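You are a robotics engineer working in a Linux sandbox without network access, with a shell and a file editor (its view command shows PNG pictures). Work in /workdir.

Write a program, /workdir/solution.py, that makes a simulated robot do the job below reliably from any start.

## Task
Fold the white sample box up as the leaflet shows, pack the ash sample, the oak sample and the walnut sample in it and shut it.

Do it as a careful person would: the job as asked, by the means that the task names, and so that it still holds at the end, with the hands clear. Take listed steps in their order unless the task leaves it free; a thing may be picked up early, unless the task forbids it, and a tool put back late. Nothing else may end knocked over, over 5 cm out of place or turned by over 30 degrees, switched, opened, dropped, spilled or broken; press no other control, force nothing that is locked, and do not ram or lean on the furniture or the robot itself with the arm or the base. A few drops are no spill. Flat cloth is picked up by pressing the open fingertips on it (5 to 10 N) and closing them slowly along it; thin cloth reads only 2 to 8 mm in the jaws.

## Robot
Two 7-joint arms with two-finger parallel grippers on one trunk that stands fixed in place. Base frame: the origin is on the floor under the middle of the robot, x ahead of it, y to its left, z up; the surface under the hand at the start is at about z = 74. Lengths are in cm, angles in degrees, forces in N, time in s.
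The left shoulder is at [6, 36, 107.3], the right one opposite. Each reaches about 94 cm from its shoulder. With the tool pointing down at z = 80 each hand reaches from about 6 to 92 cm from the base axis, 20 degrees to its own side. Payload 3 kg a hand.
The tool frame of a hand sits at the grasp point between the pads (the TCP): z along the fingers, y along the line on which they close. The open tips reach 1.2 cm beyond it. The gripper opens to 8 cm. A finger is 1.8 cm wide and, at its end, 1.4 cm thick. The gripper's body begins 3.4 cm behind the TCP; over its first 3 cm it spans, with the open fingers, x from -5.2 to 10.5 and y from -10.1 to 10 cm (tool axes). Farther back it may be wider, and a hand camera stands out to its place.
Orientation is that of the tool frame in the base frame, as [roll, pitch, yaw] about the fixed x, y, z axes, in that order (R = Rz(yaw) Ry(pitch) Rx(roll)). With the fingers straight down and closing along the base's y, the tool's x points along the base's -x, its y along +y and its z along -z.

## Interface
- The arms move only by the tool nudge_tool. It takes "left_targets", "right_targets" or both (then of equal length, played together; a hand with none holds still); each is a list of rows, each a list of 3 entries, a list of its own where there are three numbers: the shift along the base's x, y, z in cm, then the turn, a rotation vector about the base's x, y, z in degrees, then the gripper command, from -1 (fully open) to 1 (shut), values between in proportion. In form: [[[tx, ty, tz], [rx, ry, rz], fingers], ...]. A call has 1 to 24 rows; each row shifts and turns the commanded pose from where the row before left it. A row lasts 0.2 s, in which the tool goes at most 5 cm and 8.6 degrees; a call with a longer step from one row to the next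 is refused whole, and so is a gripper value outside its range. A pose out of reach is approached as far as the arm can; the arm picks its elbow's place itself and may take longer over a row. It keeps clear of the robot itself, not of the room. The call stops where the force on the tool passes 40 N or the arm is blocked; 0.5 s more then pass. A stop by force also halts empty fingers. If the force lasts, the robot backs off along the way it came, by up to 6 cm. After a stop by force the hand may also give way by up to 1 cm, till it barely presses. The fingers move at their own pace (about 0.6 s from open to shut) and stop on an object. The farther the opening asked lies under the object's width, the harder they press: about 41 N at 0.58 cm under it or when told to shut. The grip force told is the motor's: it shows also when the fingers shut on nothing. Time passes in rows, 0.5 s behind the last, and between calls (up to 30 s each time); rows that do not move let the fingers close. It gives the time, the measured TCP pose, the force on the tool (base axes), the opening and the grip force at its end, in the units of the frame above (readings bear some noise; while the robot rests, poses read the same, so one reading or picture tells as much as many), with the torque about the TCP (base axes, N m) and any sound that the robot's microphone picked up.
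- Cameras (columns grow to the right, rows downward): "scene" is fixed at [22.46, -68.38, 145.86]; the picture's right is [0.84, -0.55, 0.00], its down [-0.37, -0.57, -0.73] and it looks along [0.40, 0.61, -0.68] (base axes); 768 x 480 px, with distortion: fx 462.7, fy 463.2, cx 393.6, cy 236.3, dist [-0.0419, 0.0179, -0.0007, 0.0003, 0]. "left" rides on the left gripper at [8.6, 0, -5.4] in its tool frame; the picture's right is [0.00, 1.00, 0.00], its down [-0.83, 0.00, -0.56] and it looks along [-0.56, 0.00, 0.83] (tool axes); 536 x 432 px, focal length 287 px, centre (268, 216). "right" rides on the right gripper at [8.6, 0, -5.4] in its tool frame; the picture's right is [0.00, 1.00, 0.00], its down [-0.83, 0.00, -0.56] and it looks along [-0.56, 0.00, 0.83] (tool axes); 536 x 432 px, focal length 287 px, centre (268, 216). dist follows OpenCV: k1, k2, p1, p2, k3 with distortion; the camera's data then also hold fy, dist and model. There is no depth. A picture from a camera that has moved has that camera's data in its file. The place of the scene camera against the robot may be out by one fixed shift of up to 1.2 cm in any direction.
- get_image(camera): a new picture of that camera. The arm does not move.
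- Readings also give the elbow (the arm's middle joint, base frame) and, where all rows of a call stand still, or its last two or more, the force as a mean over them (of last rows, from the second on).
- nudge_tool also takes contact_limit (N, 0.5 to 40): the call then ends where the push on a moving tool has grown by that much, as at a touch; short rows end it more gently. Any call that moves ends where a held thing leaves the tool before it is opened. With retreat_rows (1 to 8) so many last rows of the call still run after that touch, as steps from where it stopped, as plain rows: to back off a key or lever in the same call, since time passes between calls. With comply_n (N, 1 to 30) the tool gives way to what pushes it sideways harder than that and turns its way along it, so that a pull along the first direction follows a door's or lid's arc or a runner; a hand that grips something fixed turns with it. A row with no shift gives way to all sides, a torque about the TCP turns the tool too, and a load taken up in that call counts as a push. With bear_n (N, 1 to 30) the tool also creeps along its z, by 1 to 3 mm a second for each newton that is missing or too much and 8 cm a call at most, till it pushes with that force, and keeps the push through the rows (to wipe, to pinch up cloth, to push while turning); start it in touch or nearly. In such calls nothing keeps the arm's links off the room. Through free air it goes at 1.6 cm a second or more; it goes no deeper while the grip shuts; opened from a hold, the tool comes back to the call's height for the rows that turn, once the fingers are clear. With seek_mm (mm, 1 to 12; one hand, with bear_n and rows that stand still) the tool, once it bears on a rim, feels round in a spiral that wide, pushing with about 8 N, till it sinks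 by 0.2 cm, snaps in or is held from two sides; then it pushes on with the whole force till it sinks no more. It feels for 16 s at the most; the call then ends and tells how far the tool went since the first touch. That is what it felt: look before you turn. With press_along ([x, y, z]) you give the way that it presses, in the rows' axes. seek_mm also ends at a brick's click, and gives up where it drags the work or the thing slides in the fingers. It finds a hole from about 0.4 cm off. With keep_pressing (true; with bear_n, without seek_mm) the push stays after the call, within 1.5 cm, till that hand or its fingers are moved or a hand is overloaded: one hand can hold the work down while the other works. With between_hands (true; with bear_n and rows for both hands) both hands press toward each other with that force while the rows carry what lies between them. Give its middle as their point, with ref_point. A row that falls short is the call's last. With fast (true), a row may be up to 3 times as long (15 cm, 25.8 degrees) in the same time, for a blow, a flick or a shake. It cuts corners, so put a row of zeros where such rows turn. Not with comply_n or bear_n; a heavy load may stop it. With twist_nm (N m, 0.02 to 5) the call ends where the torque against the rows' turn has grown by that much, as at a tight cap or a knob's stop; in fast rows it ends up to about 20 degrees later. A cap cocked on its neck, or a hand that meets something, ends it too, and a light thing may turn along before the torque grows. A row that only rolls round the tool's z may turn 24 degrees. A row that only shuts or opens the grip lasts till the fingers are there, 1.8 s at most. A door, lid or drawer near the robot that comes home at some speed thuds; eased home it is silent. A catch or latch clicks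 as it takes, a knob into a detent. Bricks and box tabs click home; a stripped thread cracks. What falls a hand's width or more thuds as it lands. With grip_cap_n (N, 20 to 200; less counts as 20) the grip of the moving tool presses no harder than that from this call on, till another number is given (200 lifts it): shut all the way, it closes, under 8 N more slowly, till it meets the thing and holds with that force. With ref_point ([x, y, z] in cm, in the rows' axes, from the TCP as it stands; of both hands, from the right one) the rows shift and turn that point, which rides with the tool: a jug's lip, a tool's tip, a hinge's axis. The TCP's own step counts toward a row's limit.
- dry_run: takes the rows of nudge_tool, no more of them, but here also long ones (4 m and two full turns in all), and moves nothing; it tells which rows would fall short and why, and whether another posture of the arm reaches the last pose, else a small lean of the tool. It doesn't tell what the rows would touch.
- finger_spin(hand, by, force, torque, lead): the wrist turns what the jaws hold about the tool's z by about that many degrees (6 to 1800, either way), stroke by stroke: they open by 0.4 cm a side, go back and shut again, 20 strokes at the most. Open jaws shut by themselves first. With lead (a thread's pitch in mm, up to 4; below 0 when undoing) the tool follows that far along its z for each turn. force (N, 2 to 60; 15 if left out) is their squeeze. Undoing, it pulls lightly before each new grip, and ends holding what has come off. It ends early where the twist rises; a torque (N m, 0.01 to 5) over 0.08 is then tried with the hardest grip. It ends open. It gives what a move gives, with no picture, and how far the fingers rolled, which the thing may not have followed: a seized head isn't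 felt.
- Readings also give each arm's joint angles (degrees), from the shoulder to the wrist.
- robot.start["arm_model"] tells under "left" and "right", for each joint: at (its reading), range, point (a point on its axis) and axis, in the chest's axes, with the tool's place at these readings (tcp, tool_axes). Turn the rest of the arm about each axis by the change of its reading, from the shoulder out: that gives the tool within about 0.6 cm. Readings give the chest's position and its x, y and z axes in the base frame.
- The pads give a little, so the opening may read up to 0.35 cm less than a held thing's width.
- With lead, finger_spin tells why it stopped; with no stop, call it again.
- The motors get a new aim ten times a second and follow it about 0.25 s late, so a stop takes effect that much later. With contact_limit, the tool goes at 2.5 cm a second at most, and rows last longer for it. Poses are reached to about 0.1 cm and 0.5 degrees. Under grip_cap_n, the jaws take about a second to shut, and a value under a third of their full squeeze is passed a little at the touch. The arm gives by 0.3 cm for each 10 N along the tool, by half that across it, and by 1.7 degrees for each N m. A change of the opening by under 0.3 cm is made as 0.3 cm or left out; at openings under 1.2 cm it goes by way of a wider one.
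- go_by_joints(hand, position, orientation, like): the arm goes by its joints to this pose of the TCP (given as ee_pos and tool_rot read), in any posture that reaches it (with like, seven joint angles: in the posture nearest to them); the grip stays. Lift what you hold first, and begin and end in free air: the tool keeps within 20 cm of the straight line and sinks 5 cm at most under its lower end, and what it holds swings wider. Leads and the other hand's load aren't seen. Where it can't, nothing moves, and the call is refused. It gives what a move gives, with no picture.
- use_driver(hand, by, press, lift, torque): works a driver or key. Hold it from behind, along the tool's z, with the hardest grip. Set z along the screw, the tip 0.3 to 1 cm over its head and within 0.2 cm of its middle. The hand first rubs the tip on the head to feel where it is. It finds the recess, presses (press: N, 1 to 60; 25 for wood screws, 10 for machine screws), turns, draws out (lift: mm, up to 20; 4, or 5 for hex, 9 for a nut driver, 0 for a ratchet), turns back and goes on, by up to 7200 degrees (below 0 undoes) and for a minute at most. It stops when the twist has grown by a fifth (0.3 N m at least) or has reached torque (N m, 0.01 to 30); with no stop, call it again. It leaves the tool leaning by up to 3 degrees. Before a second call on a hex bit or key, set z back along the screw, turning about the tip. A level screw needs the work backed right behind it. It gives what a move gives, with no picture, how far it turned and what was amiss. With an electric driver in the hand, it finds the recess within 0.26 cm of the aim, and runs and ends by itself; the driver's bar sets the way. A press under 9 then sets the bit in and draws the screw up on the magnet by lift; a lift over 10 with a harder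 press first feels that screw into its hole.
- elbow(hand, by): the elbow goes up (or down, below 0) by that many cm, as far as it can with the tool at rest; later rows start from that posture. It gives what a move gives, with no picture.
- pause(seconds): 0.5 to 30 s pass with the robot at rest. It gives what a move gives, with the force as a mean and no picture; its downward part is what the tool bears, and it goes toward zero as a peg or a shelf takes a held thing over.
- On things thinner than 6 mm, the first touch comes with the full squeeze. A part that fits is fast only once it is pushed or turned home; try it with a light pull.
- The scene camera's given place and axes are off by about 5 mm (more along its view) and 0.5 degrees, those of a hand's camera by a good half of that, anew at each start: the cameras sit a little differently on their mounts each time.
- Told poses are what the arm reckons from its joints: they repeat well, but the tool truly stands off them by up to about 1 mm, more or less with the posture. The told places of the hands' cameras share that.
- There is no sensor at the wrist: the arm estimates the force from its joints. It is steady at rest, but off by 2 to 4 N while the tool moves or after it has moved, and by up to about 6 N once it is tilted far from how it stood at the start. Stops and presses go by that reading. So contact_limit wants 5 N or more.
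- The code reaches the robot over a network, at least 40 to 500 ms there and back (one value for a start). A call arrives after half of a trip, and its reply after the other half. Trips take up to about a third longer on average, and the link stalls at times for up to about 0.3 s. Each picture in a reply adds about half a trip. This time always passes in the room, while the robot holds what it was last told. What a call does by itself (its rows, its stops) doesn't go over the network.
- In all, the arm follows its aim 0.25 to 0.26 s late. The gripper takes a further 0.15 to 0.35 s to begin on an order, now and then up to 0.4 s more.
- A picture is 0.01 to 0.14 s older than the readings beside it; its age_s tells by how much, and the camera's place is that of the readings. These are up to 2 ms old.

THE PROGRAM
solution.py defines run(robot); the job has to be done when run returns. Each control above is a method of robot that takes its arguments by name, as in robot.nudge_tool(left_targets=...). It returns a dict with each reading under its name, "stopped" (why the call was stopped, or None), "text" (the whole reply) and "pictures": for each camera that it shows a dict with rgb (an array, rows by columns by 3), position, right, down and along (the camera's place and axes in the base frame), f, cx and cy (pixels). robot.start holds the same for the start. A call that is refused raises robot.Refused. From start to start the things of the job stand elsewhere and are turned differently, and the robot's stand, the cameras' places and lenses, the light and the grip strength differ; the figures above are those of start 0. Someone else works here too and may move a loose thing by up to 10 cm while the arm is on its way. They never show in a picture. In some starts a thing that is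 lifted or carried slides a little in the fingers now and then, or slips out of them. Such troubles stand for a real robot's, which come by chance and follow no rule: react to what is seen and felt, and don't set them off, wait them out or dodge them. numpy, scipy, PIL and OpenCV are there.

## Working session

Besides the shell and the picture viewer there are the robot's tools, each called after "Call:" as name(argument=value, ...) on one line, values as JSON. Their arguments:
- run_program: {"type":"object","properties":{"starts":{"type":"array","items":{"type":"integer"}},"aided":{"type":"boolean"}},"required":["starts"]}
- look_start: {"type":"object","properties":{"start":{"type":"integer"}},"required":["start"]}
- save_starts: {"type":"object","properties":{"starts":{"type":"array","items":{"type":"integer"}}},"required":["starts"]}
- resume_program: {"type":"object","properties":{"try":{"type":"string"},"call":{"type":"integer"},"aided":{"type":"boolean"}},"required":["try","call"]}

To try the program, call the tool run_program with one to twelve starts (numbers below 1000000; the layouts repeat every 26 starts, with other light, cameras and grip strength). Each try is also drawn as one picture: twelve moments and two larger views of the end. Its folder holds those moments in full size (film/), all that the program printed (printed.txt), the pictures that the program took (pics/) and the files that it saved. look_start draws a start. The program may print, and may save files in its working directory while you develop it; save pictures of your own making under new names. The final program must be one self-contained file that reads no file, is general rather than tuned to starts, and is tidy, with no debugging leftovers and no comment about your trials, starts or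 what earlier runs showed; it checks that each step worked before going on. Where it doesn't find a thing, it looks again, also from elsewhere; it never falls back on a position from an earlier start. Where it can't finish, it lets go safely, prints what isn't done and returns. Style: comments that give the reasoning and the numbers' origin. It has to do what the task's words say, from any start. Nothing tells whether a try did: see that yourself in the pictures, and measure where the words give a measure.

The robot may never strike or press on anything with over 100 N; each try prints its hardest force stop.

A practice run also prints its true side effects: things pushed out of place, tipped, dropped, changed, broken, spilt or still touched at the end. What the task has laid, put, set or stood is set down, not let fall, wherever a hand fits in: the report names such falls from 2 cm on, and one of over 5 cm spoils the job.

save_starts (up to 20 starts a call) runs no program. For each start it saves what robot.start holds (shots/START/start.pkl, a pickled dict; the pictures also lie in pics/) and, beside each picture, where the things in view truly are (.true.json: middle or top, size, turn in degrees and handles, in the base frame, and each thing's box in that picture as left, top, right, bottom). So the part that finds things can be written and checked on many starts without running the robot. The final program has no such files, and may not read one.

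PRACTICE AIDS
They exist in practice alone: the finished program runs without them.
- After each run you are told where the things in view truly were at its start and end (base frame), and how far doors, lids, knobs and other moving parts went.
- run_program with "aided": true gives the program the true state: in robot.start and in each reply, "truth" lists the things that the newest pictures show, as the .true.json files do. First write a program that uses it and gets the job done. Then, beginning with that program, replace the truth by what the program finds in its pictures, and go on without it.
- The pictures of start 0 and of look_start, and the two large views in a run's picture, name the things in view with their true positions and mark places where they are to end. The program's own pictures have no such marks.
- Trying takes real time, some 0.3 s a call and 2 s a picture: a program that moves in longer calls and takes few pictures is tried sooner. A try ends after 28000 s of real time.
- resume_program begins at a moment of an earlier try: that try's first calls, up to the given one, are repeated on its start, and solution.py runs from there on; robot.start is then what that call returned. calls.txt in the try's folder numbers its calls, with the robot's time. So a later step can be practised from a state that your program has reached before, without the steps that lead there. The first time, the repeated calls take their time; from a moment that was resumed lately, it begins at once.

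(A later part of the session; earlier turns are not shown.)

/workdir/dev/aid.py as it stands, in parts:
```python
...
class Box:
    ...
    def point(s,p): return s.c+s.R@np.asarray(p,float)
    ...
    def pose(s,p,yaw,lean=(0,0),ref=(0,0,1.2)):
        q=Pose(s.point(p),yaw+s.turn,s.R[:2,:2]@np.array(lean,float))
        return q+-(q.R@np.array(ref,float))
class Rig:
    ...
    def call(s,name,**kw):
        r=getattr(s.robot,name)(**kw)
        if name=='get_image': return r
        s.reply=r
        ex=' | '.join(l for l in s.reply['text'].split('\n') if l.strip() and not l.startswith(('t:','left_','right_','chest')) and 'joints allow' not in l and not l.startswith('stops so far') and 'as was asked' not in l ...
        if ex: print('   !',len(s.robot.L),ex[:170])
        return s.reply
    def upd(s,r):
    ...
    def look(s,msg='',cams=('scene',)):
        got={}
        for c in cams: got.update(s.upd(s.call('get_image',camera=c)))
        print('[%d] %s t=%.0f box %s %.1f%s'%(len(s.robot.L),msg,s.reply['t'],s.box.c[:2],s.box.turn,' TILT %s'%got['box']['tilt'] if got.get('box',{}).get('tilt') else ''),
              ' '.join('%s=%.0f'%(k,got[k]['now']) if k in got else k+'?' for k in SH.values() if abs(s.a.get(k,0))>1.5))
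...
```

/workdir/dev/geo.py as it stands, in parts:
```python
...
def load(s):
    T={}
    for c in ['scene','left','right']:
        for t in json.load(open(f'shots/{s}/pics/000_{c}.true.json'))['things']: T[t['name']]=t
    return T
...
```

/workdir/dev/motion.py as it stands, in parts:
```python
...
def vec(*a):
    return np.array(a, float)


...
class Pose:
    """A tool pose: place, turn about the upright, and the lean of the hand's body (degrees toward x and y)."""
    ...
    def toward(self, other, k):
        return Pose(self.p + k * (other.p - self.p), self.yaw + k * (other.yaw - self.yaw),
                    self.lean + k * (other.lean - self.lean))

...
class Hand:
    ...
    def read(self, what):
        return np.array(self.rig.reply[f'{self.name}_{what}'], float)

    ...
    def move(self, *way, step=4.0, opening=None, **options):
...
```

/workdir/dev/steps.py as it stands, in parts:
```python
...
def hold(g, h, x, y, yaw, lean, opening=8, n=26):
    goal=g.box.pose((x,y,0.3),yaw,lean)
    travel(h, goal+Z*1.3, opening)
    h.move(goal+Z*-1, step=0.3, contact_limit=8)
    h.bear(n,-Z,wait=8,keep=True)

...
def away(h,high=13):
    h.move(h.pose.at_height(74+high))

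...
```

```bash
cd /workdir; cat dev/steps.py dev/t1.py dev/logw.py dev/mk.sh dev/mock.py
```

```text
def pad(hand_pose_R, out, opening=8.0):
    """tool offset of the lower edge of the pad that faces against `out`"""
    return vec(0, math.copysign(opening/2, hand_pose_R[:,1]@out), 1.2)

def travel(h, goal, opening=None, high=11):
    top=max(74+high, goal.p[2])
    way=[h.pose.at_height(max(top,h.pose.p[2]))] if h.pose.p[2]<top-0.1 else []
    if way: h.move(*way)
    h.move(goal.at_height(top), opening=opening)
    return h.move(goal)

def hold(g, h, x, y, yaw, lean, opening=8, n=26):
    goal=g.box.pose((x,y,0.3),yaw,lean)
    travel(h, goal+Z*1.3, opening)
    h.move(goal+Z*-1, step=0.3, contact_limit=8)
    h.bear(n,-Z,wait=8,keep=True)

def arc(out,L,a): return L*(out*cosd(a)+Z*sind(a))

def lift_edge(g,h,hinge,out,L,yaw,lean,upto,first=24,over=False):
    """hinge, out in box frame"""
    b=g.box; o=b.R@out
    lean=np.array(lean,float)+(0 if over else 2.5*out[:2])
    ref=pad(b.pose((0,0,0),yaw,lean).R,o)
    P=lambda p: b.pose(p,yaw,lean,ref)
    edge=hinge+out*L
    travel(h,P(edge+out*0.6+Z*1.2),8)
    if over:
        h.move(P(edge+out*0.6-Z*0.6),step=0.5,contact_limit=8); a0=0
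    else:
        h.move(P(edge+out*0.6-Z*0.8),step=0.2,contact_limit=5); p0=h.pose
        h.move(h.pose+o*-1.5,step=0.1,contact_limit=6); p=h.pose
        h.bear(14,-o,*[p+(arc(o,L,a)-o*L) for a in np.linspace(0,first,6)[1:]])
        h.move(h.pose+o*(0.8+L*(1-cosd(first))),p0+Z*0.15); a0=8
    h.move(h.pose+o*-2,step=0.2,contact_limit=6); p=h.pose
    h.bear(10,-o,*[p+(arc(o,L,a)-arc(o,L,a0)) for a in np.linspace(a0,50,8)[1:]],wait=4)
    g.info(h,'stage2')
    E=lambda a,off: P(hinge+Z*(0.15-0.8)+arc(out,L,a)+out*(0.15*sind(a)+off))
    h.move(*[E(a,-0.2) for a in np.linspace(55,upto,3)],step=0.7)
    h.move(*[E(a,0.8) for a in np.linspace(upto,upto*0.45,4)],step=1.5)

def overfold(g,h,hinge,out,L,yaw,lean,rest,goal,wait=12,opening=8):
    b=g.box; o=b.R@out
    ref=pad(b.pose((0,0,0),yaw,lean).R,o,opening) if opening else None
    if ref is None:
        ref=vec(math.copysign(0.9,-b.pose((0,0,0),yaw,lean).R[:,0]@o),0,1.2)
    P=lambda p: b.pose(p,yaw,lean,ref)
    def E(a,off=0.0):
        if a<=90: return P(hinge+Z*(0.15-0.9)+arc(out,L,a)+out*(0.15*sind(a)+off))
        return P(hinge+Z*0.15+arc(out,L-0.9,a)+arc(out,0.15+off,a-90))
    travel(h,E(rest,1.0),opening)
    h.move(*[E(a) for a in np.linspace(rest,goal,12)],step=0.7)
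    g.info(h,'over'); g.pause(wait); g.look('held')
    h.move(*[E(a,0.6) for a in np.linspace(goal,goal*0.55,6)],step=1.5)

def ear(g,h,sx,sy,yaw,lean,side=84,goal=150,wait=4):
    b=g.box
    u=vec(sx*cosd(side),0,sind(side)); n=vec(-sx*sind(side),0,cosd(side))
    def E(f,off=0.0):
        d=sy*Y*cosd(f)+n*sind(f); m=-sy*Y*sind(f)+n*cosd(f)
        q=vec(sx*9.15,sy*8.32,0.15)+u*2.6+d*4.2-m*(0.15+off+1.7*abs(cosd(f))+0.9*abs(sind(f)))
        return b.pose((q[0],q[1],2.4),yaw,lean)
    travel(h,E(0,1.5),0)
    h.move(*[E(f) for f in np.linspace(0,goal,12)],step=1.0); g.pause(wait)
    h.move(*[E(f,0.5) for f in np.linspace(goal,goal*0.5,6)],step=1.5)

def away(h,high=13):
    h.move(h.pose.at_height(74+high))

def drag(g,x,y,turn=0):
    h=g.right; b=g.box
    for k in range(3):
        if math.hypot(b.c[0]-x,b.c[1]-y)<0.7 and abs(b.turn-turn)<2: break
        hold(g,h,0,-2,90,(0,0),n=10)
        end=Box(x,y,turn).pose((0,-2,0.3),90).at_height(h.pose.p[2])
        h.move(*[h.pose.toward(end,k) for k in np.linspace(0,1,14)[1:]],bear_n=10,press_along=[0,0,-1])
        away(h); g.look('dragged')

def sides(g):
    L,R=g.left,g.right
    travel(R,g.box.pose((8,-12,12),90,(0,-20)))
    hold(g,L,0,4.5,-90,(0,15))
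    lift_edge(g,R,vec(9.15,-4.5,0),X,4.95,90,(0,-20),68); g.look('far up')
    lift_edge(g,R,vec(-9.15,-4.5,0),-X,4.95,90,(0,-20),68,over=True); g.look('near up')
    away(R)
    hold(g,L,0,16.6,-90,(0,15))
    for sx,k in ((1,'LS'),(-1,'RS')):
        overfold(g,R,vec(sx*9.15,3,0),sx*X,4.95,90,(0,-15),34,143); away(R); g.look('over')

def ears(g):
    L,R=g.left,g.right
    for sx in (1,-1): ear(g,R,sx,-1,90,(0,0)); away(R); g.look('back ear')
    away(L)
    hold(g,R,0,-16,90,(0,-10))
    for sx in (1,-1): ear(g,L,sx,1,-90,(0,0)); away(L); g.look('front ear')
def run(robot):
    g=Rig(robot); g.look('start')
    drag(g,49,-4)
    sides(g); ears(g)

class Logged:
    """dev only: records every call to log.pkl"""
    def __init__(s,r): s._r=r; s.start=r.start; s.Refused=r.Refused; s.L=[]; s.tag=''
    def __getattr__(s,n):
        f=getattr(s._r,n)
        def g(**k):
            r=f(**k)
            s.L.append(dict(call=n,tag=s.tag,kw=k,r={a:b for a,b in r.items() if a!='pictures'}))
            return r
        return g
    def save(s): pickle.dump(s.L,open('log.pkl','wb'))
_run=run
def run(robot):
    r=Logged(robot)
    try: _run(r)
    finally: r.save()
cd /workdir; cat dev/motion.py dev/aid.py dev/steps.py dev/t1.py dev/logw.py > solution.py; python3 -m py_compile solution.py
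"""kinematic stand-in: reports reach, joint limits and arm/arm gaps of a program"""
import sys,pickle,runpy,traceback; sys.path.insert(0,'/workdir/dev')
from kin import *
np.set_printoptions(suppress=True,linewidth=200,precision=1)
class Refused(Exception): pass
class Mock:
    Refused=Refused
    def __init__(s,start=10,box=None,log=None):
        s.M=model(start); d=pickle.load(open(f'/workdir/shots/{start}/start.pkl','rb')); s.d=d
        src=d if log is None else log
        s.q={h:np.radians(src[h+'_joint angles']) for h in s.M}; s.w={h:src[h+'_gripper_width'] for h in s.M}
        s.p={h:np.array(src[h+'_ee_pos']) for h in s.M}; s.R={h:Rot.from_euler('xyz',src[h+'_tool_rot'],degrees=True).as_matrix() for h in s.M}
        s.box=box; s.t=0; s.n=0; s.start=dict(d); s.start.update(s.reply()); s.start['truth']=s.truth(); s.quiet=False
    def truth(s): return [dict(name='white sample box',centre=[s.box[0],s.box[1],74.1],yaw=s.box[2]+180,tilt=0)] if s.box else []
    def reply(s,stopped=None):
        r=dict(stopped=stopped,text='',t=s.t)
        for h in s.M:
            r.update({h+'_ee_pos':list(s.p[h]),h+'_tool_rot':list(Rot.from_matrix(s.R[h]).as_euler('xyz',degrees=True)),h+'_wrist_force':[0,0,0],h+'_wrist_torque':[0,0,0],h+'_gripper_width':s.w[h],h+'_grasp_force':0,h+'_joint angles':list(np.degrees(s.q[h]))})
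        return r
    def get_image(s,camera): s.n+=1; return dict(truth=s.truth(),pictures=s.d['pictures'],text='')
    def pause(s,seconds): s.n+=1; s.t+=seconds; return s.reply()
    def nudge_tool(s,left_targets=None,right_targets=None,**k):
        s.n+=1; T={h:t for h,t in (('left',left_targets),('right',right_targets)) if t}
        n=len(next(iter(T.values()))); assert 1<=n<=24 and all(len(t)==n for t in T.values())
        worst=(99,); bad={}; stopped=None; low=99
        for i in range(n):
            for h,t in T.items():
                d,rv,g=t[i]; assert np.linalg.norm(d)<=5.001 and np.linalg.norm(rv)<=8.6 and -1<=g<=1,(d,rv,g)
                s.p[h]=s.p[h]+d; s.R[h]=Rot.from_rotvec(rv,degrees=True).as_matrix()@s.R[h]; s.w[h]=4*(1-g)
                tips=min((s.p[h]+s.R[h]@np.array([0,sg*(s.w[h]/2+1.0),1.2]))[2] for sg in (-1,1))
                if 'contact_limit' in k:
                    if d[2]<-0.05 and tips<74.1 and k['contact_limit']<8.5 and not (k['contact_limit']==8 and d[2]<-0.35): s.p[h][2]+=74.1-tips; stopped='touch'
                    if abs(d[2])<0.01 and k['contact_limit']==6 and (i+1)*np.linalg.norm(d)>0.55: stopped='touch'
                s.q[h],e=s.M[h].ik(s.p[h],s.R[h],s.q[h],it=30)
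                if e>0.3: bad[h]='%s unreachable by %.1f q=%s'%(h,e,np.degrees(s.q[h]).round())
                elif np.degrees(s.q[h][3])<35: bad.setdefault(h,'%s nearly stretched q4=%.0f'%(h,np.degrees(s.q[h][3])))
                hs=hand_spheres(s.p[h],s.R[h],s.w[h])[:18]; low=min(low,(hs[:,2]-hs[:,3]).min()-74)
            d,u,v=gap(*[body(s.M[h],s.q[h],s.w[h]) for h in s.M]); worst=min(worst,(d,NAMES[u],NAMES[v]))
            s.t+=0.2
            if stopped: break
        s.t+=0.7
        if worst[0]<2.5 or bad or low<0.7:
            where=[f.name+':%d'%f.lineno for f in traceback.extract_stack() if f.filename.endswith('solution.py') and f.name not in('g','call','move','run','bear')]
            print('  MOCK',s.n,'>'.join(where),'gap %.1f %s/%s'%worst if worst[0]<2.5 else '',*bad.values(),'low %.1f'%low if low<0.7 else '')
        return s.reply(stopped)
if __name__=='__main__':
    import os,io,contextlib; os.chdir('/tmp')
    box=tuple(map(float,sys.argv[1].split(',')))
    log=None
    if len(sys.argv)>2:
        import glob; L=pickle.load(open(glob.glob('/workdir/runs/'+sys.argv[2]+'*')[0]+'/log.pkl','rb'))
        log=[l['r'] for l in L[:int(sys.argv[3]) if len(sys.argv)>3 else None] if 'left_ee_pos' in l['r']][-1]
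    m=Mock(10,box,log); f=io.StringIO()
    try:
        with contextlib.redirect_stdout(f): runpy.run_path('/workdir/solution.py')['run'](m)
    finally: print('\n'.join(l for l in f.getvalue().split('\n') if 'MOCK' in l)[:5000]); print('mock done',m.n,'calls',round(m.t),'s')
```

Call:
run_program(starts=[10], aided=true)

```text
start 10: the program ran to its end; ended at 198 s after 104 calls; force stops 1, the hardest at 40 N; side effects: sample box lid is still touched; picture: runs/016_start10/film.png
truly, at the start (base frame, cm): white sample box middle [52.4, -2.3, 74.1], turned 164.0 degrees; ash sample middle [82.0, 19.7, 74.8], turned 18.0 degrees; white sample box inside top [52.3, -2.4, 74.3], turned 164.0 degrees; oak sample middle [59.0, 27.0, 74.8], turned -86.0 degrees; walnut sample middle [70.5, 22.2, 74.8], turned -104.0 degrees; white sample box back wall middle [49.3, -12.9, 74.1], turned to -0.0 degrees (shut 90.0, open 0.0); white sample box right back ear middle [38.2, -9.7, 74.1], turned to 0.0 degrees (shut 90.0, open 0.0); white sample box right side middle [41.2, 1.0, 74.1], turned to -0.0 degrees (shut 90.0, open 0.0); white sample box left back ear middle [60.4, -16.1, 74.1], turned to 0.0 degrees (shut 90.0, open 0.0); white sample box left side middle [63.5, -5.5, 74.1], turned to 0.0 degrees (shut 90.0, open 0.0); white sample box lid middle [46.3, -23.1, 74.1], turned to -0.0 degrees (shut 90.0, open 0.0); white sample box front wall middle [55.5, 8.4, 74.1], turned to -0.0 degrees (shut 90.0, open 0.0); white sample box right lid wing middle [36.1, -20.5, 74.1], turned to 0.0 degrees (shut 90.0, open 0.0); white sample box right front ear middle [44.4, 11.8, 74.1], turned to -0.0 degrees (shut 90.0, open 0.0); white sample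 box wall top middle [56.3, 11.1, 74.1], turned to -0.0 degrees (shut 90.0, open 0.0); white sample box left lid wing middle [56.4, -26.4, 74.1], turned to 0.0 degrees (shut 90.0, open 0.0)
truly, at the end (base frame, cm): white sample box middle [49.0, -0.8, 74.2], turned 168.0 degrees; ash sample middle [82.0, 19.7, 74.8], turned 18.0 degrees; white sample box inside top [49.0, -1.0, 74.3], turned 168.0 degrees; oak sample middle [59.0, 27.0, 74.8], turned -86.0 degrees; walnut sample middle [70.5, 22.2, 74.8], turned -104.0 degrees; white sample box back wall middle [46.8, -11.7, 74.1], turned to -0.1 degrees (shut 90.0, open 0.0); white sample box lid middle [44.6, -22.1, 74.1], turned to 0.2 degrees (shut 90.0, open 0.0); white sample box left back ear middle [54.5, -12.4, 77.0], turned to 45.7 degrees (shut 90.0, open 0.0); white sample box left lid wing middle [54.9, -24.6, 74.2], turned to 0.2 degrees (shut 90.0, open 0.0); white sample box right lid wing middle [34.2, -20.2, 74.1], turned to -0.0 degrees (shut 90.0, open 0.0); white sample box right back ear middle [35.4, -9.3, 74.2], turned to 0.1 degrees (shut 90.0, open 0.0); white sample box right front ear middle [40.0, 12.6, 74.2], turned to 0.9 degrees (shut 90.0, open 0.0); white sample box front wall middle [51.3, 10.1, 74.2], turned to -0.0 degrees (shut 90.0, open 0.0); white sample box wall top middle [51.9, 12.8, 74.2], turned to 0.5 degrees (shut 90.0, open 0.0); white sample box inner wall middle [52.4, 15.5, 74.2], turned to 0.2 degrees (shut 90.0, open 0.0); white sample box left front ear middle [57.5, 6.2, 77.2], turned to 84.5 degrees (shut 90.0, open 0.0)
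truly, parts that move: white sample box back wall turns from 90 (shut) to 0 (open) degrees: -0 at the start, -0.8 to -0 on the way, -0.1 at the end; white sample box right back ear turns from 90 (shut) to 0 (open) degrees: 0 at the start, 0 to 0.2 on the way, 0.1 at the end; white sample box right side turns from 90 (shut) to 0 (open) degrees: -0 at the start, -0 to 0.1 on the way, 0.1 at the end; white sample box left back ear turns from 90 (shut) to 0 (open) degrees: 0 at the start, -8.2 to 47.1 on the way, 45.7 at the end; white sample box left side turns from 90 (shut) to 0 (open) degrees: 0 at the start, 0 to 139.9 on the way, 77.4 at the end; white sample box lid turns from 90 (shut) to 0 (open) degrees: -0 at the start, -0.1 to 0.6 on the way, 0.2 at the end; white sample box front wall turns from 90 (shut) to 0 (open) degrees: -0 at the start, -0 to 0.2 on the way, -0 at the end; white sample box right lid wing turns from 90 (shut) to 0 (open) degrees: 0 at the start, 0 to 0 on the way, -0 at the end
[1] start t=0 box [52.4  -2.25] -16.1 
[8] dragged t=12 box [50.57 -3.65] -13.0 
[15] dragged t=23 box [50. -4.] -11.3 
[22] dragged t=34 box [49.8  -4.03] -10.8 
     stage2 r [ 8.41 -4.94  4.94] err [0. 0. 0.] F [5.01 1.47 0.9 ] w 8.01
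[40] far up t=62 box [49.75 -4.1 ] -11.8 LS=31
     stage2 r [-7.48 -4.84  5.56] err [0. 0. 0.] F [0.75 1.79 1.2 ] w 8.01
[49] near up t=74 box [49.82 -4.15] -11.8 LS=31
     over r [2.34 2.62 4.25] err [ 0.33 -0.07  0.38] F [5.08 0.15 6.3 ] w 8.01
[60] held t=104 box [49.85 -4.12] -11.7 LS=140 LFE=-8 LBE=-8
[63] over t=107 box [49.85 -4.12] -11.7 LS=83
     over r [-2.04  2.69  3.86] err [-0.03 -0.   -0.01] F [-2.39 -0.8   2.4 ] w 8.01
[68] held t=128 box [49.85 -4.12] -11.7 LS=83
[71] over t=131 box [49.85 -4.12] -11.7 LS=83
   ! 74 stopped in row 13 (left hand): the force on the tool passed its limit at 40 N (the readings are from after the stop); the commanded pose is now the measured one
[78] back ear t=146 box [48.95 -0.83] -11.7 LS=83 LBE=46
[85] back ear t=161 box [49.02 -0.84] -11.9 LS=83 LBE=46
[97] front ear t=183 box [49.  -0.8] -12.0 LS? LFE=84 LBE=46
[104] front ear t=198 box [49.  -0.8] -12.0 LS? LFE? LBE=46
```

View /workdir/runs/016_start10/film.png

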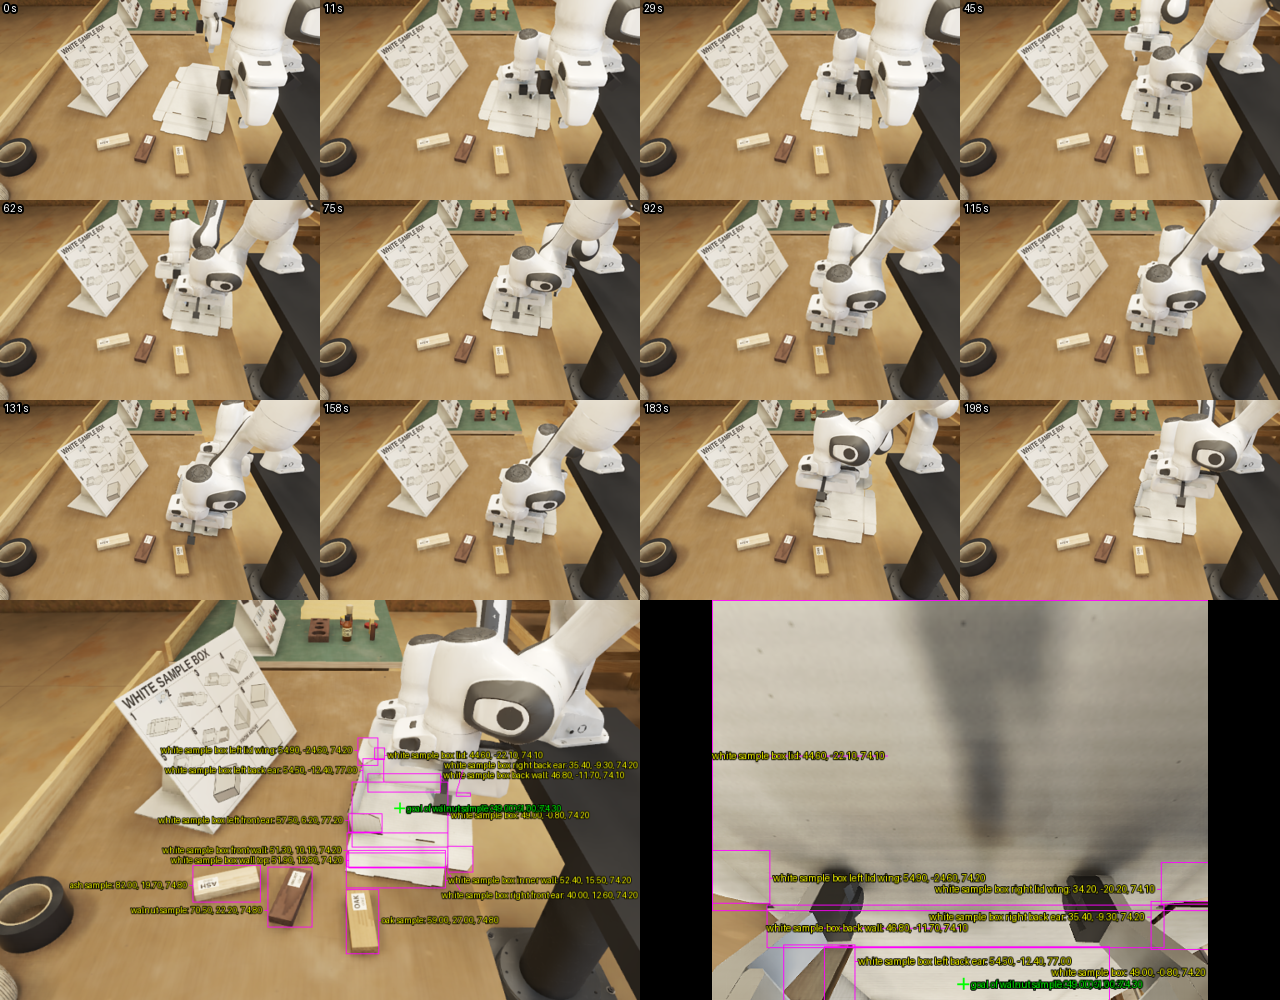

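```bash
cd /workdir; cat dev/showlog.py; python3 dev/showlog.py - 1 8; python3 dev/showlog.py - 40 50; python3 dev/showlog.py - 70 76
```

```text
import sys,glob,pickle; sys.path.insert(0,'dev')
from kin import *
np.set_printoptions(suppress=True,linewidth=250,precision=1)
run=sorted(glob.glob('runs/*'))[-1] if sys.argv[1]=='-' else glob.glob('runs/'+sys.argv[1]+'*')[0]
L=pickle.load(open(run+'/log.pkl','rb')); M=model()
a=int(sys.argv[2]) if len(sys.argv)>2 else 0; b=int(sys.argv[3]) if len(sys.argv)>3 else 9999
for i,l in enumerate(L,1):
    r=l['r']
    if not a<=i<=b or l['call'] in('get_image','dry_run'): continue
    q={h:np.radians(r[h+'_joint angles']) for h in M}
    d,u,v=gap(*[body(M[h],q[h],r[h+'_gripper_width']) for h in M])
    hs=[h for h in M if h+'_targets' in l['kw'] or l['kw'].get('hand')==h] or list(M)
    o='%d %.0f %s'%(i,r['t'],l['tag'])
    for h in hs:
        o+=' %s%s F%s w%.1f'%(h[0],np.array2string(np.array(r[h+'_ee_pos']),precision=2),np.array(r[h+'_wrist_force']),r[h+'_gripper_width'])
        if 'q' in sys.argv: o+=' q%s'%np.degrees(q[h]).round().astype(int)
    print(o,'gap %.1f %s/%s'%(d,NAMES[u],NAMES[v]),'STOP' if r['stopped'] else '','LEANT' if 'leant' in r['text'] else '')
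2 3  r[51.85 -4.16 84.99] F[-2.4  0.1  1.2] w8.0 gap 23.1 hand/link6  
3 4  r[51.8  -4.19 76.85] F[-1.9  0.1  2.9] w8.0 gap 24.5 hand/link6  
4 6  r[51.91 -4.24 75.61] F[-2.4  0.   1.4] w8.0 gap 25.0 hand/link6 STOP 
5 8  r[51.91 -4.23 75.59] F[-3.4 -1.4  8.7] w8.0 gap 25.0 hand/link6  
6 11  r[49.06 -5.83 75.58] F[ 0.6 -1.1 11.5] w8.0 gap 26.3 hand/link6  
7 12  r[48.97 -6.02 86.57] F[-2.2 -0.9  1.1] w8.0 gap 24.6 hand/link6  
41 63  r[ 58.88 -10.8   84.84] F[-0.9 -1.1  2.1] w8.0 gap 6.8 block/finger  
42 65  r[38.18 -6.61 84.9 ] F[-1.9  1.2  1.7] w8.0 gap 7.0 block/finger  
43 66  r[38.11 -6.63 76.25] F[-3.3 -0.4  1.3] w8.0 gap 5.6 hand/block  
44 68  r[38.21 -6.63 75.82] F[-1.2  2.4  2.9] w8.0 gap 5.6 hand/block STOP 
45 69  r[38.58 -6.77 75.86] F[-2.2  0.2  1.8] w8.0 gap 5.4 hand/block STOP 
46 72  r[41.44 -7.31 79.56] F[1.1 1.6 1.2] w8.0 gap 5.3 block/finger  
47 73  r[41.93 -7.51 79.08] F[-3.4  0.9  1.7] w8.0 gap 5.2 block/finger  
48 74  r[38.69 -6.79 77.02] F[-2.4 -1.8  2.1] w8.0 gap 5.5 hand/block  
50 76  r[38.72 -6.85 87.04] F[-0.5  0.   1.5] w8.0 gap 7.5 block/finger  
70 131  r[43.62 -0.1  86.99] F[-0.9  0.3  2.7] w8.0 gap 9.5 link6/block  
72 133  r[ 59.83 -18.93  85.01] F[-1.5  0.5  2.3] w0.0 gap 24.4 hand/block  
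73 134  r[ 59.8  -18.97  77.62] F[-1.2 -0.3  1.6] w0.0 gap 23.2 block/block  
74 137  r[ 53.72 -16.76  77.93] F[-1.8  0.8  4.5] w0.0 gap 20.2 block/block STOP 
75 142  l[53.53 12.68 75.67] F[0.2 2.8 3.5] w8.0 r[ 53.81 -16.9   77.95] F[-3.8  0.7  2.9] w0.0 gap 20.2 block/block  
76 144  r[ 53.36 -16.56  77.59] F[-3.1  0.8  0.9] w0.0 gap 19.9 block/block  
```

```bash
cd /workdir; python3 - <<'E'
import pickle,numpy as np
np.set_printoptions(suppress=True,linewidth=250,precision=1)
L=pickle.load(open('runs/016_start10/log.pkl','rb'))
for i,l in enumerate(L,1):
    r=l['r']
    if 'left_ee_pos' in r and (24<=i<=40 or 50<=i<=78): print(i,round(r['t']),'L',np.array(r['left_ee_pos']).round(2).tolist(),np.array(r['left_wrist_force']),np.array(r['left_wrist_torque']),'R',np.array(r['right_ee_pos']),np.array(r['right_wrist_force']))
print(L[73]['r']['text'][:600]); print(len(L[73]['kw']['right_targets']))
E
ls runs/016_start10 runs/016_start10/film
```

```text
24 36 L [47.89, 33.84, 103.19] [0.8 0.4 0.2] [-0.2  0.2  0. ] R [ 55.2 -17.9  86.7] [-1.7  0.7  2.1]
25 37 L [47.87, 33.88, 103.19] [1.2 0.7 0.6] [-0.3  0.2  0. ] R [ 55.2 -17.9  86.7] [-3.3 -0.8  0.5]
26 40 L [50.72, 0.6, 84.96] [0.  2.5 0.4] [-0.3  0.  -0.1] R [ 55.2 -17.9  86.7] [-1.8 -0.9  1.8]
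27 41 L [50.71, 0.62, 76.8] [0.7 1.8 0.2] [-0.4  0.2 -0.1] R [ 55.2 -17.9  86.7] [-2.8  0.3  3.1]
28 43 L [50.63, 0.64, 75.68] [-0.5  1.9  1.2] [-0.4  0.1 -0.1] R [ 55.2 -17.9  86.7] [-2.6 -0.9  3.1]
29 45 L [50.71, 0.61, 75.65] [-7.6  3.6 25. ] [-0.2  0.4 -0.1] R [ 55.1 -17.9  86.7] [-2.6 -0.9  3.2]
30 47 L [50.72, 0.61, 75.65] [-8.3  2.5 25.8] [-0.2  0.3 -0.1] R [ 59.4 -11.1  84.6] [-0.1  0.8  2.3]
31 48 L [50.72, 0.6, 75.65] [-8.6  3.9 27.7] [-0.1  0.4 -0.1] R [ 59.3 -11.1  76.1] [-2.3 -0.2  2.4]
32 49 L [50.73, 0.6, 75.65] [-8.2  3.9 27.1] [-0.1  0.4 -0.1] R [ 59.3 -11.1  75.8] [-1.6 -0.2  3. ]
33 51 L [50.73, 0.6, 75.65] [-8.   3.8 27.1] [-0.1  0.4 -0.1] R [ 58.9 -11.   75.8] [0.  0.6 1.2]
34 54 L [50.65, 0.56, 75.64] [-9.7  4.  26. ] [-0.1  0.3 -0.5] R [ 58.  -11.1  77.9] [ 9.6 -6.2  1.8]
35 55 L [50.66, 0.56, 75.64] [-9.5  4.1 25.8] [-0.1  0.3 -0.6] R [ 58.8 -10.8  75.8] [-4.7 -0.1  7.8]
36 56 L [50.66, 0.56, 75.64] [-8.8  3.5 25. ] [-0.1  0.3 -0.5] R [ 58.7 -10.8  75.8] [ 1.3 -1.4  6. ]
37 59 L [50.65, 0.54, 75.64] [-9.2  3.8 25.7] [-0.1  0.3 -0.6] R [ 57.1 -10.5  78.9] [5.2 0.5 0.9]
38 60 L [50.66, 0.54, 75.64] [-8.8  3.1 25.2] [-0.1  0.3 -0.5] R [ 55.9 -10.2  79.3] [ 3.2 -2.9  3.5]
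39 62 L [50.66, 0.54, 75.64] [-9.   3.3 25.7] [-0.1  0.3 -0.5] R [ 58.8 -10.8  77.1] [-2.8  0.7  1.1]
50 76 L [50.74, 0.55, 75.65] [-6.2  2.9 25.8] [-0.1  0.4 -0.4] R [38.7 -6.8 87. ] [-0.5  0.   1.5]
51 77 L [50.67, 0.65, 83.84] [-0.1  1.2 -0.8] [-0.3 -0.1 -0.1] R [38.7 -6.8 87. ] [-2.3 -0.2  1.8]
52 78 L [53.21, 12.52, 83.88] [ 0.4 -0.3 -0.8] [-0.1  0.2 -0.1] R [38.7 -6.8 87. ] [-1.   0.7  2.4]
53 80 L [53.32, 12.48, 75.69] [-1.1  1.   0.6] [-0.4 -0.1 -0.1] R [38.7 -6.8 87. ] [-0.5 -0.7  2.7]
54 81 L [53.33, 12.5, 75.69] [-1.   2.4  1.2] [-0.4 -0.1 -0.1] R [38.7 -6.8 87. ] [-1.2 -0.8  1.9]
55 83 L [53.37, 12.47, 75.64] [-7.7  4.1 27.1] [-0.3  0.  -0.1] R [38.7 -6.8 87. ] [-1.2 -0.8  1.9]
56 85 L [53.37, 12.47, 75.64] [-7.8  4.1 27.2] [-0.3  0.1 -0.1] R [60.5 -3.6 85.1] [-2.3  0.7  2. ]
57 86 L [53.37, 12.47, 75.64] [-7.5  4.  26.4] [-0.3  0.1 -0.1] R [60.5 -3.7 77.2] [-2.8 -1.8  3. ]
58 92 L [53.35, 12.48, 75.64] [-7.5  4.  26.6] [-0.3  0.1 -0.1] R [52.6 -2.1 78.2] [ 5.  -0.9  6.3]
59 104 L [53.36, 12.48, 75.64] [-7.2  4.1 26.6] [-0.3  0.1 -0.1] R [52.5 -2.  78.2] [ 3.2 -1.   5.6]
61 106 L [53.36, 12.48, 75.64] [-7.4  4.  27.2] [-0.3  0.1 -0.2] R [57.1 -3.  79.3] [-2.9  0.6  2.5]
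62 107 L [53.36, 12.48, 75.64] [-7.2  4.2 27.2] [-0.3  0.1 -0.1] R [57.1 -2.9 87. ] [-1.   0.3  2.2]
64 109 L [53.36, 12.48, 75.65] [-6.5  3.6 25.8] [-0.3  0.1 -0.1] R [40.2  0.5 85. ] [-2.2  0.3  1.5]
65 110 L [53.36, 12.48, 75.64] [-6.7  2.8 26.3] [-0.3  0.1 -0.1] R [40.2  0.6 77.2] [-1.9 -0.2  1.1]
66 115 L [53.37, 12.47, 75.65] [-6.5  3.6 26.3] [-0.3  0.1 -0.1] R [48.4 -1.1 77.9] [-2.5 -0.3  2.4]
67 128 L [53.38, 12.47, 75.64] [-6.5  3.8 26.3] [-0.3  0.1 -0.1] R [48.4 -1.1 77.9] [-2.5 -0.2  2.4]
69 130 L [53.38, 12.47, 75.65] [-5.9  3.  25.5] [-0.3  0.1 -0.1] R [43.7 -0.2 79.2] [-1.8 -0.7  2.3]
70 131 L [53.38, 12.47, 75.64] [-7.6  4.2 26.8] [-0.3  0.  -0.1] R [43.6 -0.1 87. ] [-0.9  0.3  2.7]
72 133 L [53.39, 12.47, 75.64] [-7.7  5.3 26.8] [-0.3 -0.  -0.1] R [ 59.8 -18.9  85. ] [-1.5  0.5  2.3]
73 134 L [53.39, 12.47, 75.64] [-7.8  3.8 27.7] [-0.3  0.  -0.1] R [ 59.8 -19.   77.6] [-1.2 -0.3  1.6]
74 137 L [53.53, 12.73, 75.68] [0.1 3.6 3.4] [-0.4 -0.  -0.2] R [ 53.7 -16.8  77.9] [-1.8  0.8  4.5]
75 142 L [53.53, 12.68, 75.67] [0.2 2.8 3.5] [-0.4 -0.1 -0.1] R [ 53.8 -16.9  78. ] [-3.8  0.7  2.9]
76 144 L [53.51, 12.7, 75.67] [0.6 3.1 3.8] [-0.3 -0.  -0. ] R [ 53.4 -16.6  77.6] [-3.1  0.8  0.9]
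77 146 L [53.48, 12.69, 75.67] [0.2 2.2 3.6] [-0.3 -0.  -0.1] R [ 53.3 -16.6  87. ] [-1.7 -0.1  1.5]
t: 137.3
left_ee_pos: [53.53, 12.73, 75.68]
left_tool_rot: [180.0, 14.5, 77.6]
left_wrist_force: [0.1, 3.6, 3.4]
left_wrist_torque: [-0.36, -0.01, -0.16]
left_gripper_width: 8.01
left_grasp_force: 0.0
left_joint angles: [7.2, 33.0, 16.9, 129.9, 18.3, 16.8, -98.6]
left_elbow: [29.41, 30.68, 129.5]
right_ee_pos: [53.72, -16.76, 77.93]
right_tool_rot: [-179.8, 0.0, -101.3]
right_wrist_force: [-1.8, 0.8, 4.5]
right_wrist_torque: [-0.23, -0.21, -0.11]
right_gripper_width: 0.0
right_grasp_force: 28.3
right_joint angles: [6.2, 27.8, 13.4, 132.5, -17.7, 21.2, -44.1]
right_elbow: [27.5, -31.7, 131.5]
r
20
runs/016_start10:
calls.txt
film
film.png
log.pkl
pics
printed.txt
solution.py

runs/016_start10/film:
00_0s.png
01_11s.png
02_29s.png
03_45s.png
04_62s.png
05_75s.png
06_92s.png
07_115s.png
08_131s.png
09_158s.png
10_183s.png
11_198s.png
```

```bash
cd /workdir; cat > dev/t1.py <<'E'
def run(robot):
    g=Rig(robot); g.look('start'); h=g.right; b=g.box
    def tr(p,n,d,turn,rows,op=8,yaw=90):
        hold(g,h,p[0],p[1],yaw,(0,0),opening=op,n=n); a=h.pose; c0=b.point((p[0],p[1],0)); t0=b.turn
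        e=Pose(a.p+vec(*d,0),a.yaw+turn)
        h.move(*[a.toward(e,k) for k in np.linspace(0,1,rows+1)[1:]],bear_n=n,press_along=[0,0,-1]); F=h.read('wrist_force'); dh=h.pose.p-a.p
        away(h,6); g.upd(g.call('get_image',camera='scene'))
        print(p,'N',n,'hand',dh[:2],turn,'card',(b.point((p[0],p[1],0))-c0)[:2],round(b.turn-t0,1),'F',F)
    tr((0,-2),5,(0,-6),0,8)
    tr((0,-2),20,(0,6),0,8)
    tr((0,-2),10,(0,-6),0,20)
    tr((0,-2),10,(0,6),0,3)
    tr((0,-22),10,(6,0),0,8,op=0)
    tr((0,-32),10,(6,0),0,8,op=0)
    tr((0,-2),10,(0,0),20,8)
    tr((11.7,-8),10,(0,0),-20,8,yaw=0)
E
sh dev/mk.sh
```

```text
(no output)
```

Call:
run_program(starts=[10], aided=true)

```text
start 10: the program ran to its end; ended at 88 s after 64 calls; force stops 3, the hardest at 40 N; side effects: none; picture: runs/017_start10/film.png
truly, at the start (base frame, cm): white sample box middle [52.4, -2.3, 74.1], turned 164.0 degrees; ash sample middle [82.0, 19.7, 74.8], turned 18.0 degrees; white sample box inside top [52.3, -2.4, 74.3], turned 164.0 degrees; oak sample middle [59.0, 27.0, 74.8], turned -86.0 degrees; walnut sample middle [70.5, 22.2, 74.8], turned -104.0 degrees; white sample box back wall middle [49.3, -12.9, 74.1], turned to -0.0 degrees (shut 90.0, open 0.0); white sample box right back ear middle [38.2, -9.7, 74.1], turned to 0.0 degrees (shut 90.0, open 0.0); white sample box right side middle [41.2, 1.0, 74.1], turned to -0.0 degrees (shut 90.0, open 0.0); white sample box left back ear middle [60.4, -16.1, 74.1], turned to 0.0 degrees (shut 90.0, open 0.0); white sample box left side middle [63.5, -5.5, 74.1], turned to 0.0 degrees (shut 90.0, open 0.0); white sample box lid middle [46.3, -23.1, 74.1], turned to -0.0 degrees (shut 90.0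, open 0.0); white sample box front wall middle [55.5, 8.4, 74.1], turned to -0.0 degrees (shut 90.0, open 0.0); white sample box right lid wing middle [36.1, -20.5, 74.1], turned to 0.0 degrees (shut 90.0, open 0.0); white sample box right front ear middle [44.4, 11.8, 74.1], turned to -0.0 degrees (shut 90.0, open 0.0); white sample box wall top middle [56.3, 11.1, 74.1], turned to -0.0 degrees (shut 90.0, open 0.0); white sample box left lid wing middle [56.4, -26.4, 74.1], turned to 0.0 degrees (shut 90.0, open 0.0)
truly, at the end (base frame, cm): white sample box middle [57.9, -5.1, 74.1], turned 162.0 degrees; ash sample middle [82.0, 19.7, 74.8], turned 18.0 degrees; white sample box inside top [57.9, -5.3, 74.3], turned 162.0 degrees; oak sample middle [59.0, 27.0, 74.8], turned -86.0 degrees; walnut sample middle [70.5, 22.2, 74.8], turned -104.0 degrees; white sample box left back ear middle [65.4, -19.3, 74.1], turned to -0.0 degrees (shut 90.0, open 0.0); white sample box left side middle [68.9, -8.8, 74.1], turned to -0.0 degrees (shut 90.0, open 0.0); white sample box back wall middle [54.4, -15.7, 74.1], turned to 0.0 degrees (shut 90.0, open 0.0); white sample box left lid wing middle [61.0, -29.4, 74.2], turned to 0.1 degrees (shut 90.0, open 0.0); white sample box lid middle [51.1, -25.7, 74.1], turned to -0.0 degrees (shut 90.0, open 0.0); white sample box left front ear middle [72.5, 1.9, 74.2], turned to 0.0 degrees (shut 90.0, open 0.0); leaflet middle [89.4, -16.3, 87.3], turned -109.0 degrees; white sample box front wall middle [61.4, 5.5, 74.2], turned to 0.0 degrees (shut 90.0, open 0.0); white sample box right back ear middle [43.4, -11.9, 74.2], turned to 0.2 degrees (shut 90.0, open 0.0); white sample box right side middle [46.9, -1.4, 74.2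], turned to 0.2 degrees (shut 90.0, open 0.0); white sample box wall top middle [62.3, 8.1, 74.2], turned to -0.0 degrees (shut 90.0, open 0.0)
truly, parts that move: white sample box back wall turns from 90 (shut) to 0 (open) degrees: -0 at the start, -0 to -0 on the way, 0 at the end; white sample box right back ear turns from 90 (shut) to 0 (open) degrees: 0 at the start, 0 to 0.2 on the way, 0.2 at the end; white sample box right side turns from 90 (shut) to 0 (open) degrees: -0 at the start, -0 to 0.2 on the way, 0.2 at the end; white sample box left back ear turns from 90 (shut) to 0 (open) degrees: 0 at the start, 0 to 0.1 on the way, -0 at the end; white sample box left side turns from 90 (shut) to 0 (open) degrees: 0 at the start, 0 to 0.1 on the way, -0 at the end; white sample box lid turns from 90 (shut) to 0 (open) degrees: -0 at the start, -0 to -0 on the way, -0 at the end; white sample box front wall turns from 90 (shut) to 0 (open) degrees: -0 at the start, -0 to -0 on the way, 0 at the end; white sample box right lid wing turns from 90 (shut) to 0 (open) degrees: 0 at the start, 0 to 0.1 on the way, 0.1 at the end
[1] start t=0 box [52.4  -2.25] -16.1 
(0, -2) N 5 hand [ 0.02 -5.99] 0 card [ 0.08 -1.77] -0.7 F [-2.8 -0.1  3.3]
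   ! 14 stopped in row 3 (right hand): the force on the tool passed its limit at 40 N (the readings are from after the stop); the commanded pose is now the measured one
(0, -2) N 20 hand [0.23 0.9 ] 0 card [0.26 0.82] 0.3 F [-3.5 -0.3  2.5]
(0, -2) N 10 hand [-0.04 -5.74] 0 card [ 0.01 -4.27] -0.3 F [-2.6  5.2 11.6]
   ! 30 stopped in row 2 (right hand): the force on the tool passed its limit at 40 N (the readings are from after the stop); the commanded pose is now the measured one
(0, -2) N 10 hand [0.18 0.76] 0 card [0.13 0.55] 0.0 F [-3.  -1.4  2. ]
   ! 38 stopped in row 5 (right hand): the force on the tool passed its limit at 40 N (the readings are from after the stop); the commanded pose is now the measured one
(0, -22) N 10 hand [ 2.51 -0.01] 0 card [ 1.73 -0.  ] 1.4 F [-0.7 -1.   2.4]
(0, -32) N 10 hand [6.04 0.01] 0 card [ 4.38 -0.04] 4.0 F [-5.7 -1.5  8.3]
(0, -2) N 10 hand [0.05 0.09] 20 card [ 0.06 -0.2 ] 1.1 F [-0.1  2.7  8.9]
(11.7, -8) N 10 hand [0.11 0.05] -20 card [0.07 0.07] -8.1 F [-0.3  1.2 10.4]
```

```bash
cd /workdir; cat dev/top.py dev/rect.py dev/geo.py | head -120; ls shots/10 shots/10/pics; python3 - <<'E'
import json,glob
for f in glob.glob('/workdir/shots/10/pics/*.true.json'):
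    t=json.load(open(f)); print(f,type(t), [x['name'] for x in (t if isinstance(t,list) else t['things'])][:40]); 
E
```

```text
import sys; sys.path.insert(0,'dev')
from rect import *
import pickle
ims=[]
k=2.2
for s in range(26):
    d=pickle.load(open(f'shots/{s}/start.pkl','rb'))
    im=rect(d['pictures']['scene'],(0,0),0,(25,125),(-70,65),k,z=74)
    for c in ('left','right'):
        p=d['pictures'][c]; h=rect(p,(0,0),0,(25,125),(-70,65),k,z=74)
        q=dict(p); q['rgb']=np.full_like(p['rgb'],255); q['rgb'][295:]=0
        m=rect(q,(0,0),0,(25,125),(-70,65),k,z=74)[...,0]>250
        im[m]=h[m]
    im=im[::-1,::-1].copy()
    for x in (40,60,80): cv2.line(im,(0,int((125-x)*k)),(im.shape[1],int((125-x)*k)),(255,0,0),1)
    cv2.line(im,(int(65*k),0),(int(65*k),im.shape[0]),(255,0,0),1)
    cv2.putText(im,str(s),(3,18),0,.7,(0,0,255),2); ims.append(im)
ims+=[ims[0]*0]*4
cv2.imwrite('v/a.png',np.vstack([np.hstack(ims[i:i+6]) for i in range(0,30,6)]))
import cv2,json,numpy as np,glob,sys
def loadpic(f):
    d=json.load(open(f.replace('.png','.json'))); d['rgb']=cv2.imread(f)[...,::-1].copy()
    for k in ('position','right','down','along'): d[k]=np.array(d[k])
    return d
def proj(p,X):
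    d=X-p['position']; z=d@p['along']; x=d@p['right']/z; y=d@p['down']/z
    if 'dist' in p:
        k1,k2,p1,p2,k3=p['dist']; r=x*x+y*y; k=1+r*(k1+r*(k2+r*k3))
        x,y=x*k+2*p1*x*y+p2*(r+2*x*x),y*k+p1*(r+2*y*y)+2*p2*x*y
    return np.stack([p['cx']+p['f']*x,p['cy']+p.get('fy',p['f'])*y],-1)
def rect(p,c,th,xr,yr,k,z=74.3):
    xs=np.arange(xr[0],xr[1],1/k); ys=np.arange(yr[0],yr[1],1/k)
    Y,X=np.meshgrid(ys,xs)
    co,si=np.cos(th),np.sin(th)
    P=np.stack([c[0]+co*X-si*Y,c[1]+si*X+co*Y,X*0+z],-1)
    uv=proj(p,P).astype(np.float32)
    return cv2.remap(p['rgb'][...,::-1],uv[...,0],uv[...,1],cv2.INTER_CUBIC)
if __name__=='__main__':
    f=sorted(glob.glob('runs/004_start6/pics/*right.png'))[1:]
    k=26
    out=np.hstack([rect(loadpic(f[i]),(62.7,-19.0),np.radians(0.3),(-16,16),yr,k) for i,yr in ((2,(-36,-16)),(1,(-16,0)),(0,(0,22)))])
    for y in range(-35,22,5):
        cv2.line(out,((y+36)*k,0),((y+36)*k,12),(0,0,255)); cv2.putText(out,str(y),((y+36)*k,24),0,.5,(0,0,255))
    for x in range(-15,16,5):
        cv2.line(out,(0,(x+16)*k),(12,(x+16)*k),(0,0,255)); cv2.putText(out,str(x),(14,(x+16)*k),0,.5,(0,0,255))
    cv2.imwrite('v/a.png',out)
import pickle,cv2,numpy as np,json,collections
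acc=collections.defaultdict(list)
def load(s):
    T={}
    for c in ['scene','left','right']:
        for t in json.load(open(f'shots/{s}/pics/000_{c}.true.json'))['things']: T[t['name']]=t
    return T
for s in range(26):
    T=load(s)
    b=T['white sample box']; c=np.array(b['centre']); th=np.radians(b['yaw']-180)
    R=np.array([[np.cos(th),-np.sin(th),0],[np.sin(th),np.cos(th),0],[0,0,1]])
    for n,t in T.items():
        if 'pivot' in t:
            acc[n].append(np.r_[(np.array(t['pivot'])-c)@R,np.array(t['axis'])@R,(np.array(t['centre'])-c)@R,((np.array(t['handles'][0])-c)@R if 'handles' in t else [0,0,0])])
        if n=='leaflet': print(s,'leaflet',t['centre'],t['yaw'],((np.array(t['centre'])-c)@R).round(1),round((t['yaw']-b['yaw'])%360))
        if 'sample' not in n and n!='leaflet': print(s,n)
np.set_printoptions(suppress=True,linewidth=200)
for n,v in sorted(acc.items()): print(n[17:].ljust(16),len(v),np.mean(v,0).round(2))
shots/10:
pics
start.pkl

shots/10/pics:
000_left.json
000_left.png
000_left.true.json
000_right.json
000_right.png
000_right.true.json
000_scene.json
000_scene.png
000_scene.true.json
/workdir/shots/10/pics/000_scene.true.json <class 'dict'> ['white sample box', 'ash sample', 'white sample box inside', 'oak sample', 'walnut sample', 'white sample box back wall', 'white sample box right back ear', 'white sample box right side', 'white sample box left back ear', 'white sample box left side', 'white sample box lid', 'white sample box front wall', 'white sample box right lid wing', 'white sample box right front ear', 'white sample box wall top', 'white sample box left lid wing']
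/workdir/shots/10/pics/000_right.true.json <class 'dict'> ['white sample box', 'ash sample', 'white sample box inside', 'oak sample', 'walnut sample', 'white sample box back wall', 'white sample box right back ear', 'white sample box right side', 'white sample box left back ear', 'white sample box left side', 'white sample box lid', 'white sample box front wall', 'white sample box right lid wing', 'white sample box right front ear', 'white sample box wall top', 'white sample box left lid wing']
/workdir/shots/10/pics/000_left.true.json <class 'dict'> ['white sample box', 'ash sample', 'white sample box inside', 'oak sample', 'walnut sample', 'white sample box back wall', 'white sample box right back ear', 'white sample box right side', 'white sample box left back ear', 'white sample box left side', 'white sample box lid', 'white sample box front wall', 'white sample box right lid wing', 'white sample box right front ear', 'white sample box wall top', 'white sample box left lid wing']
```

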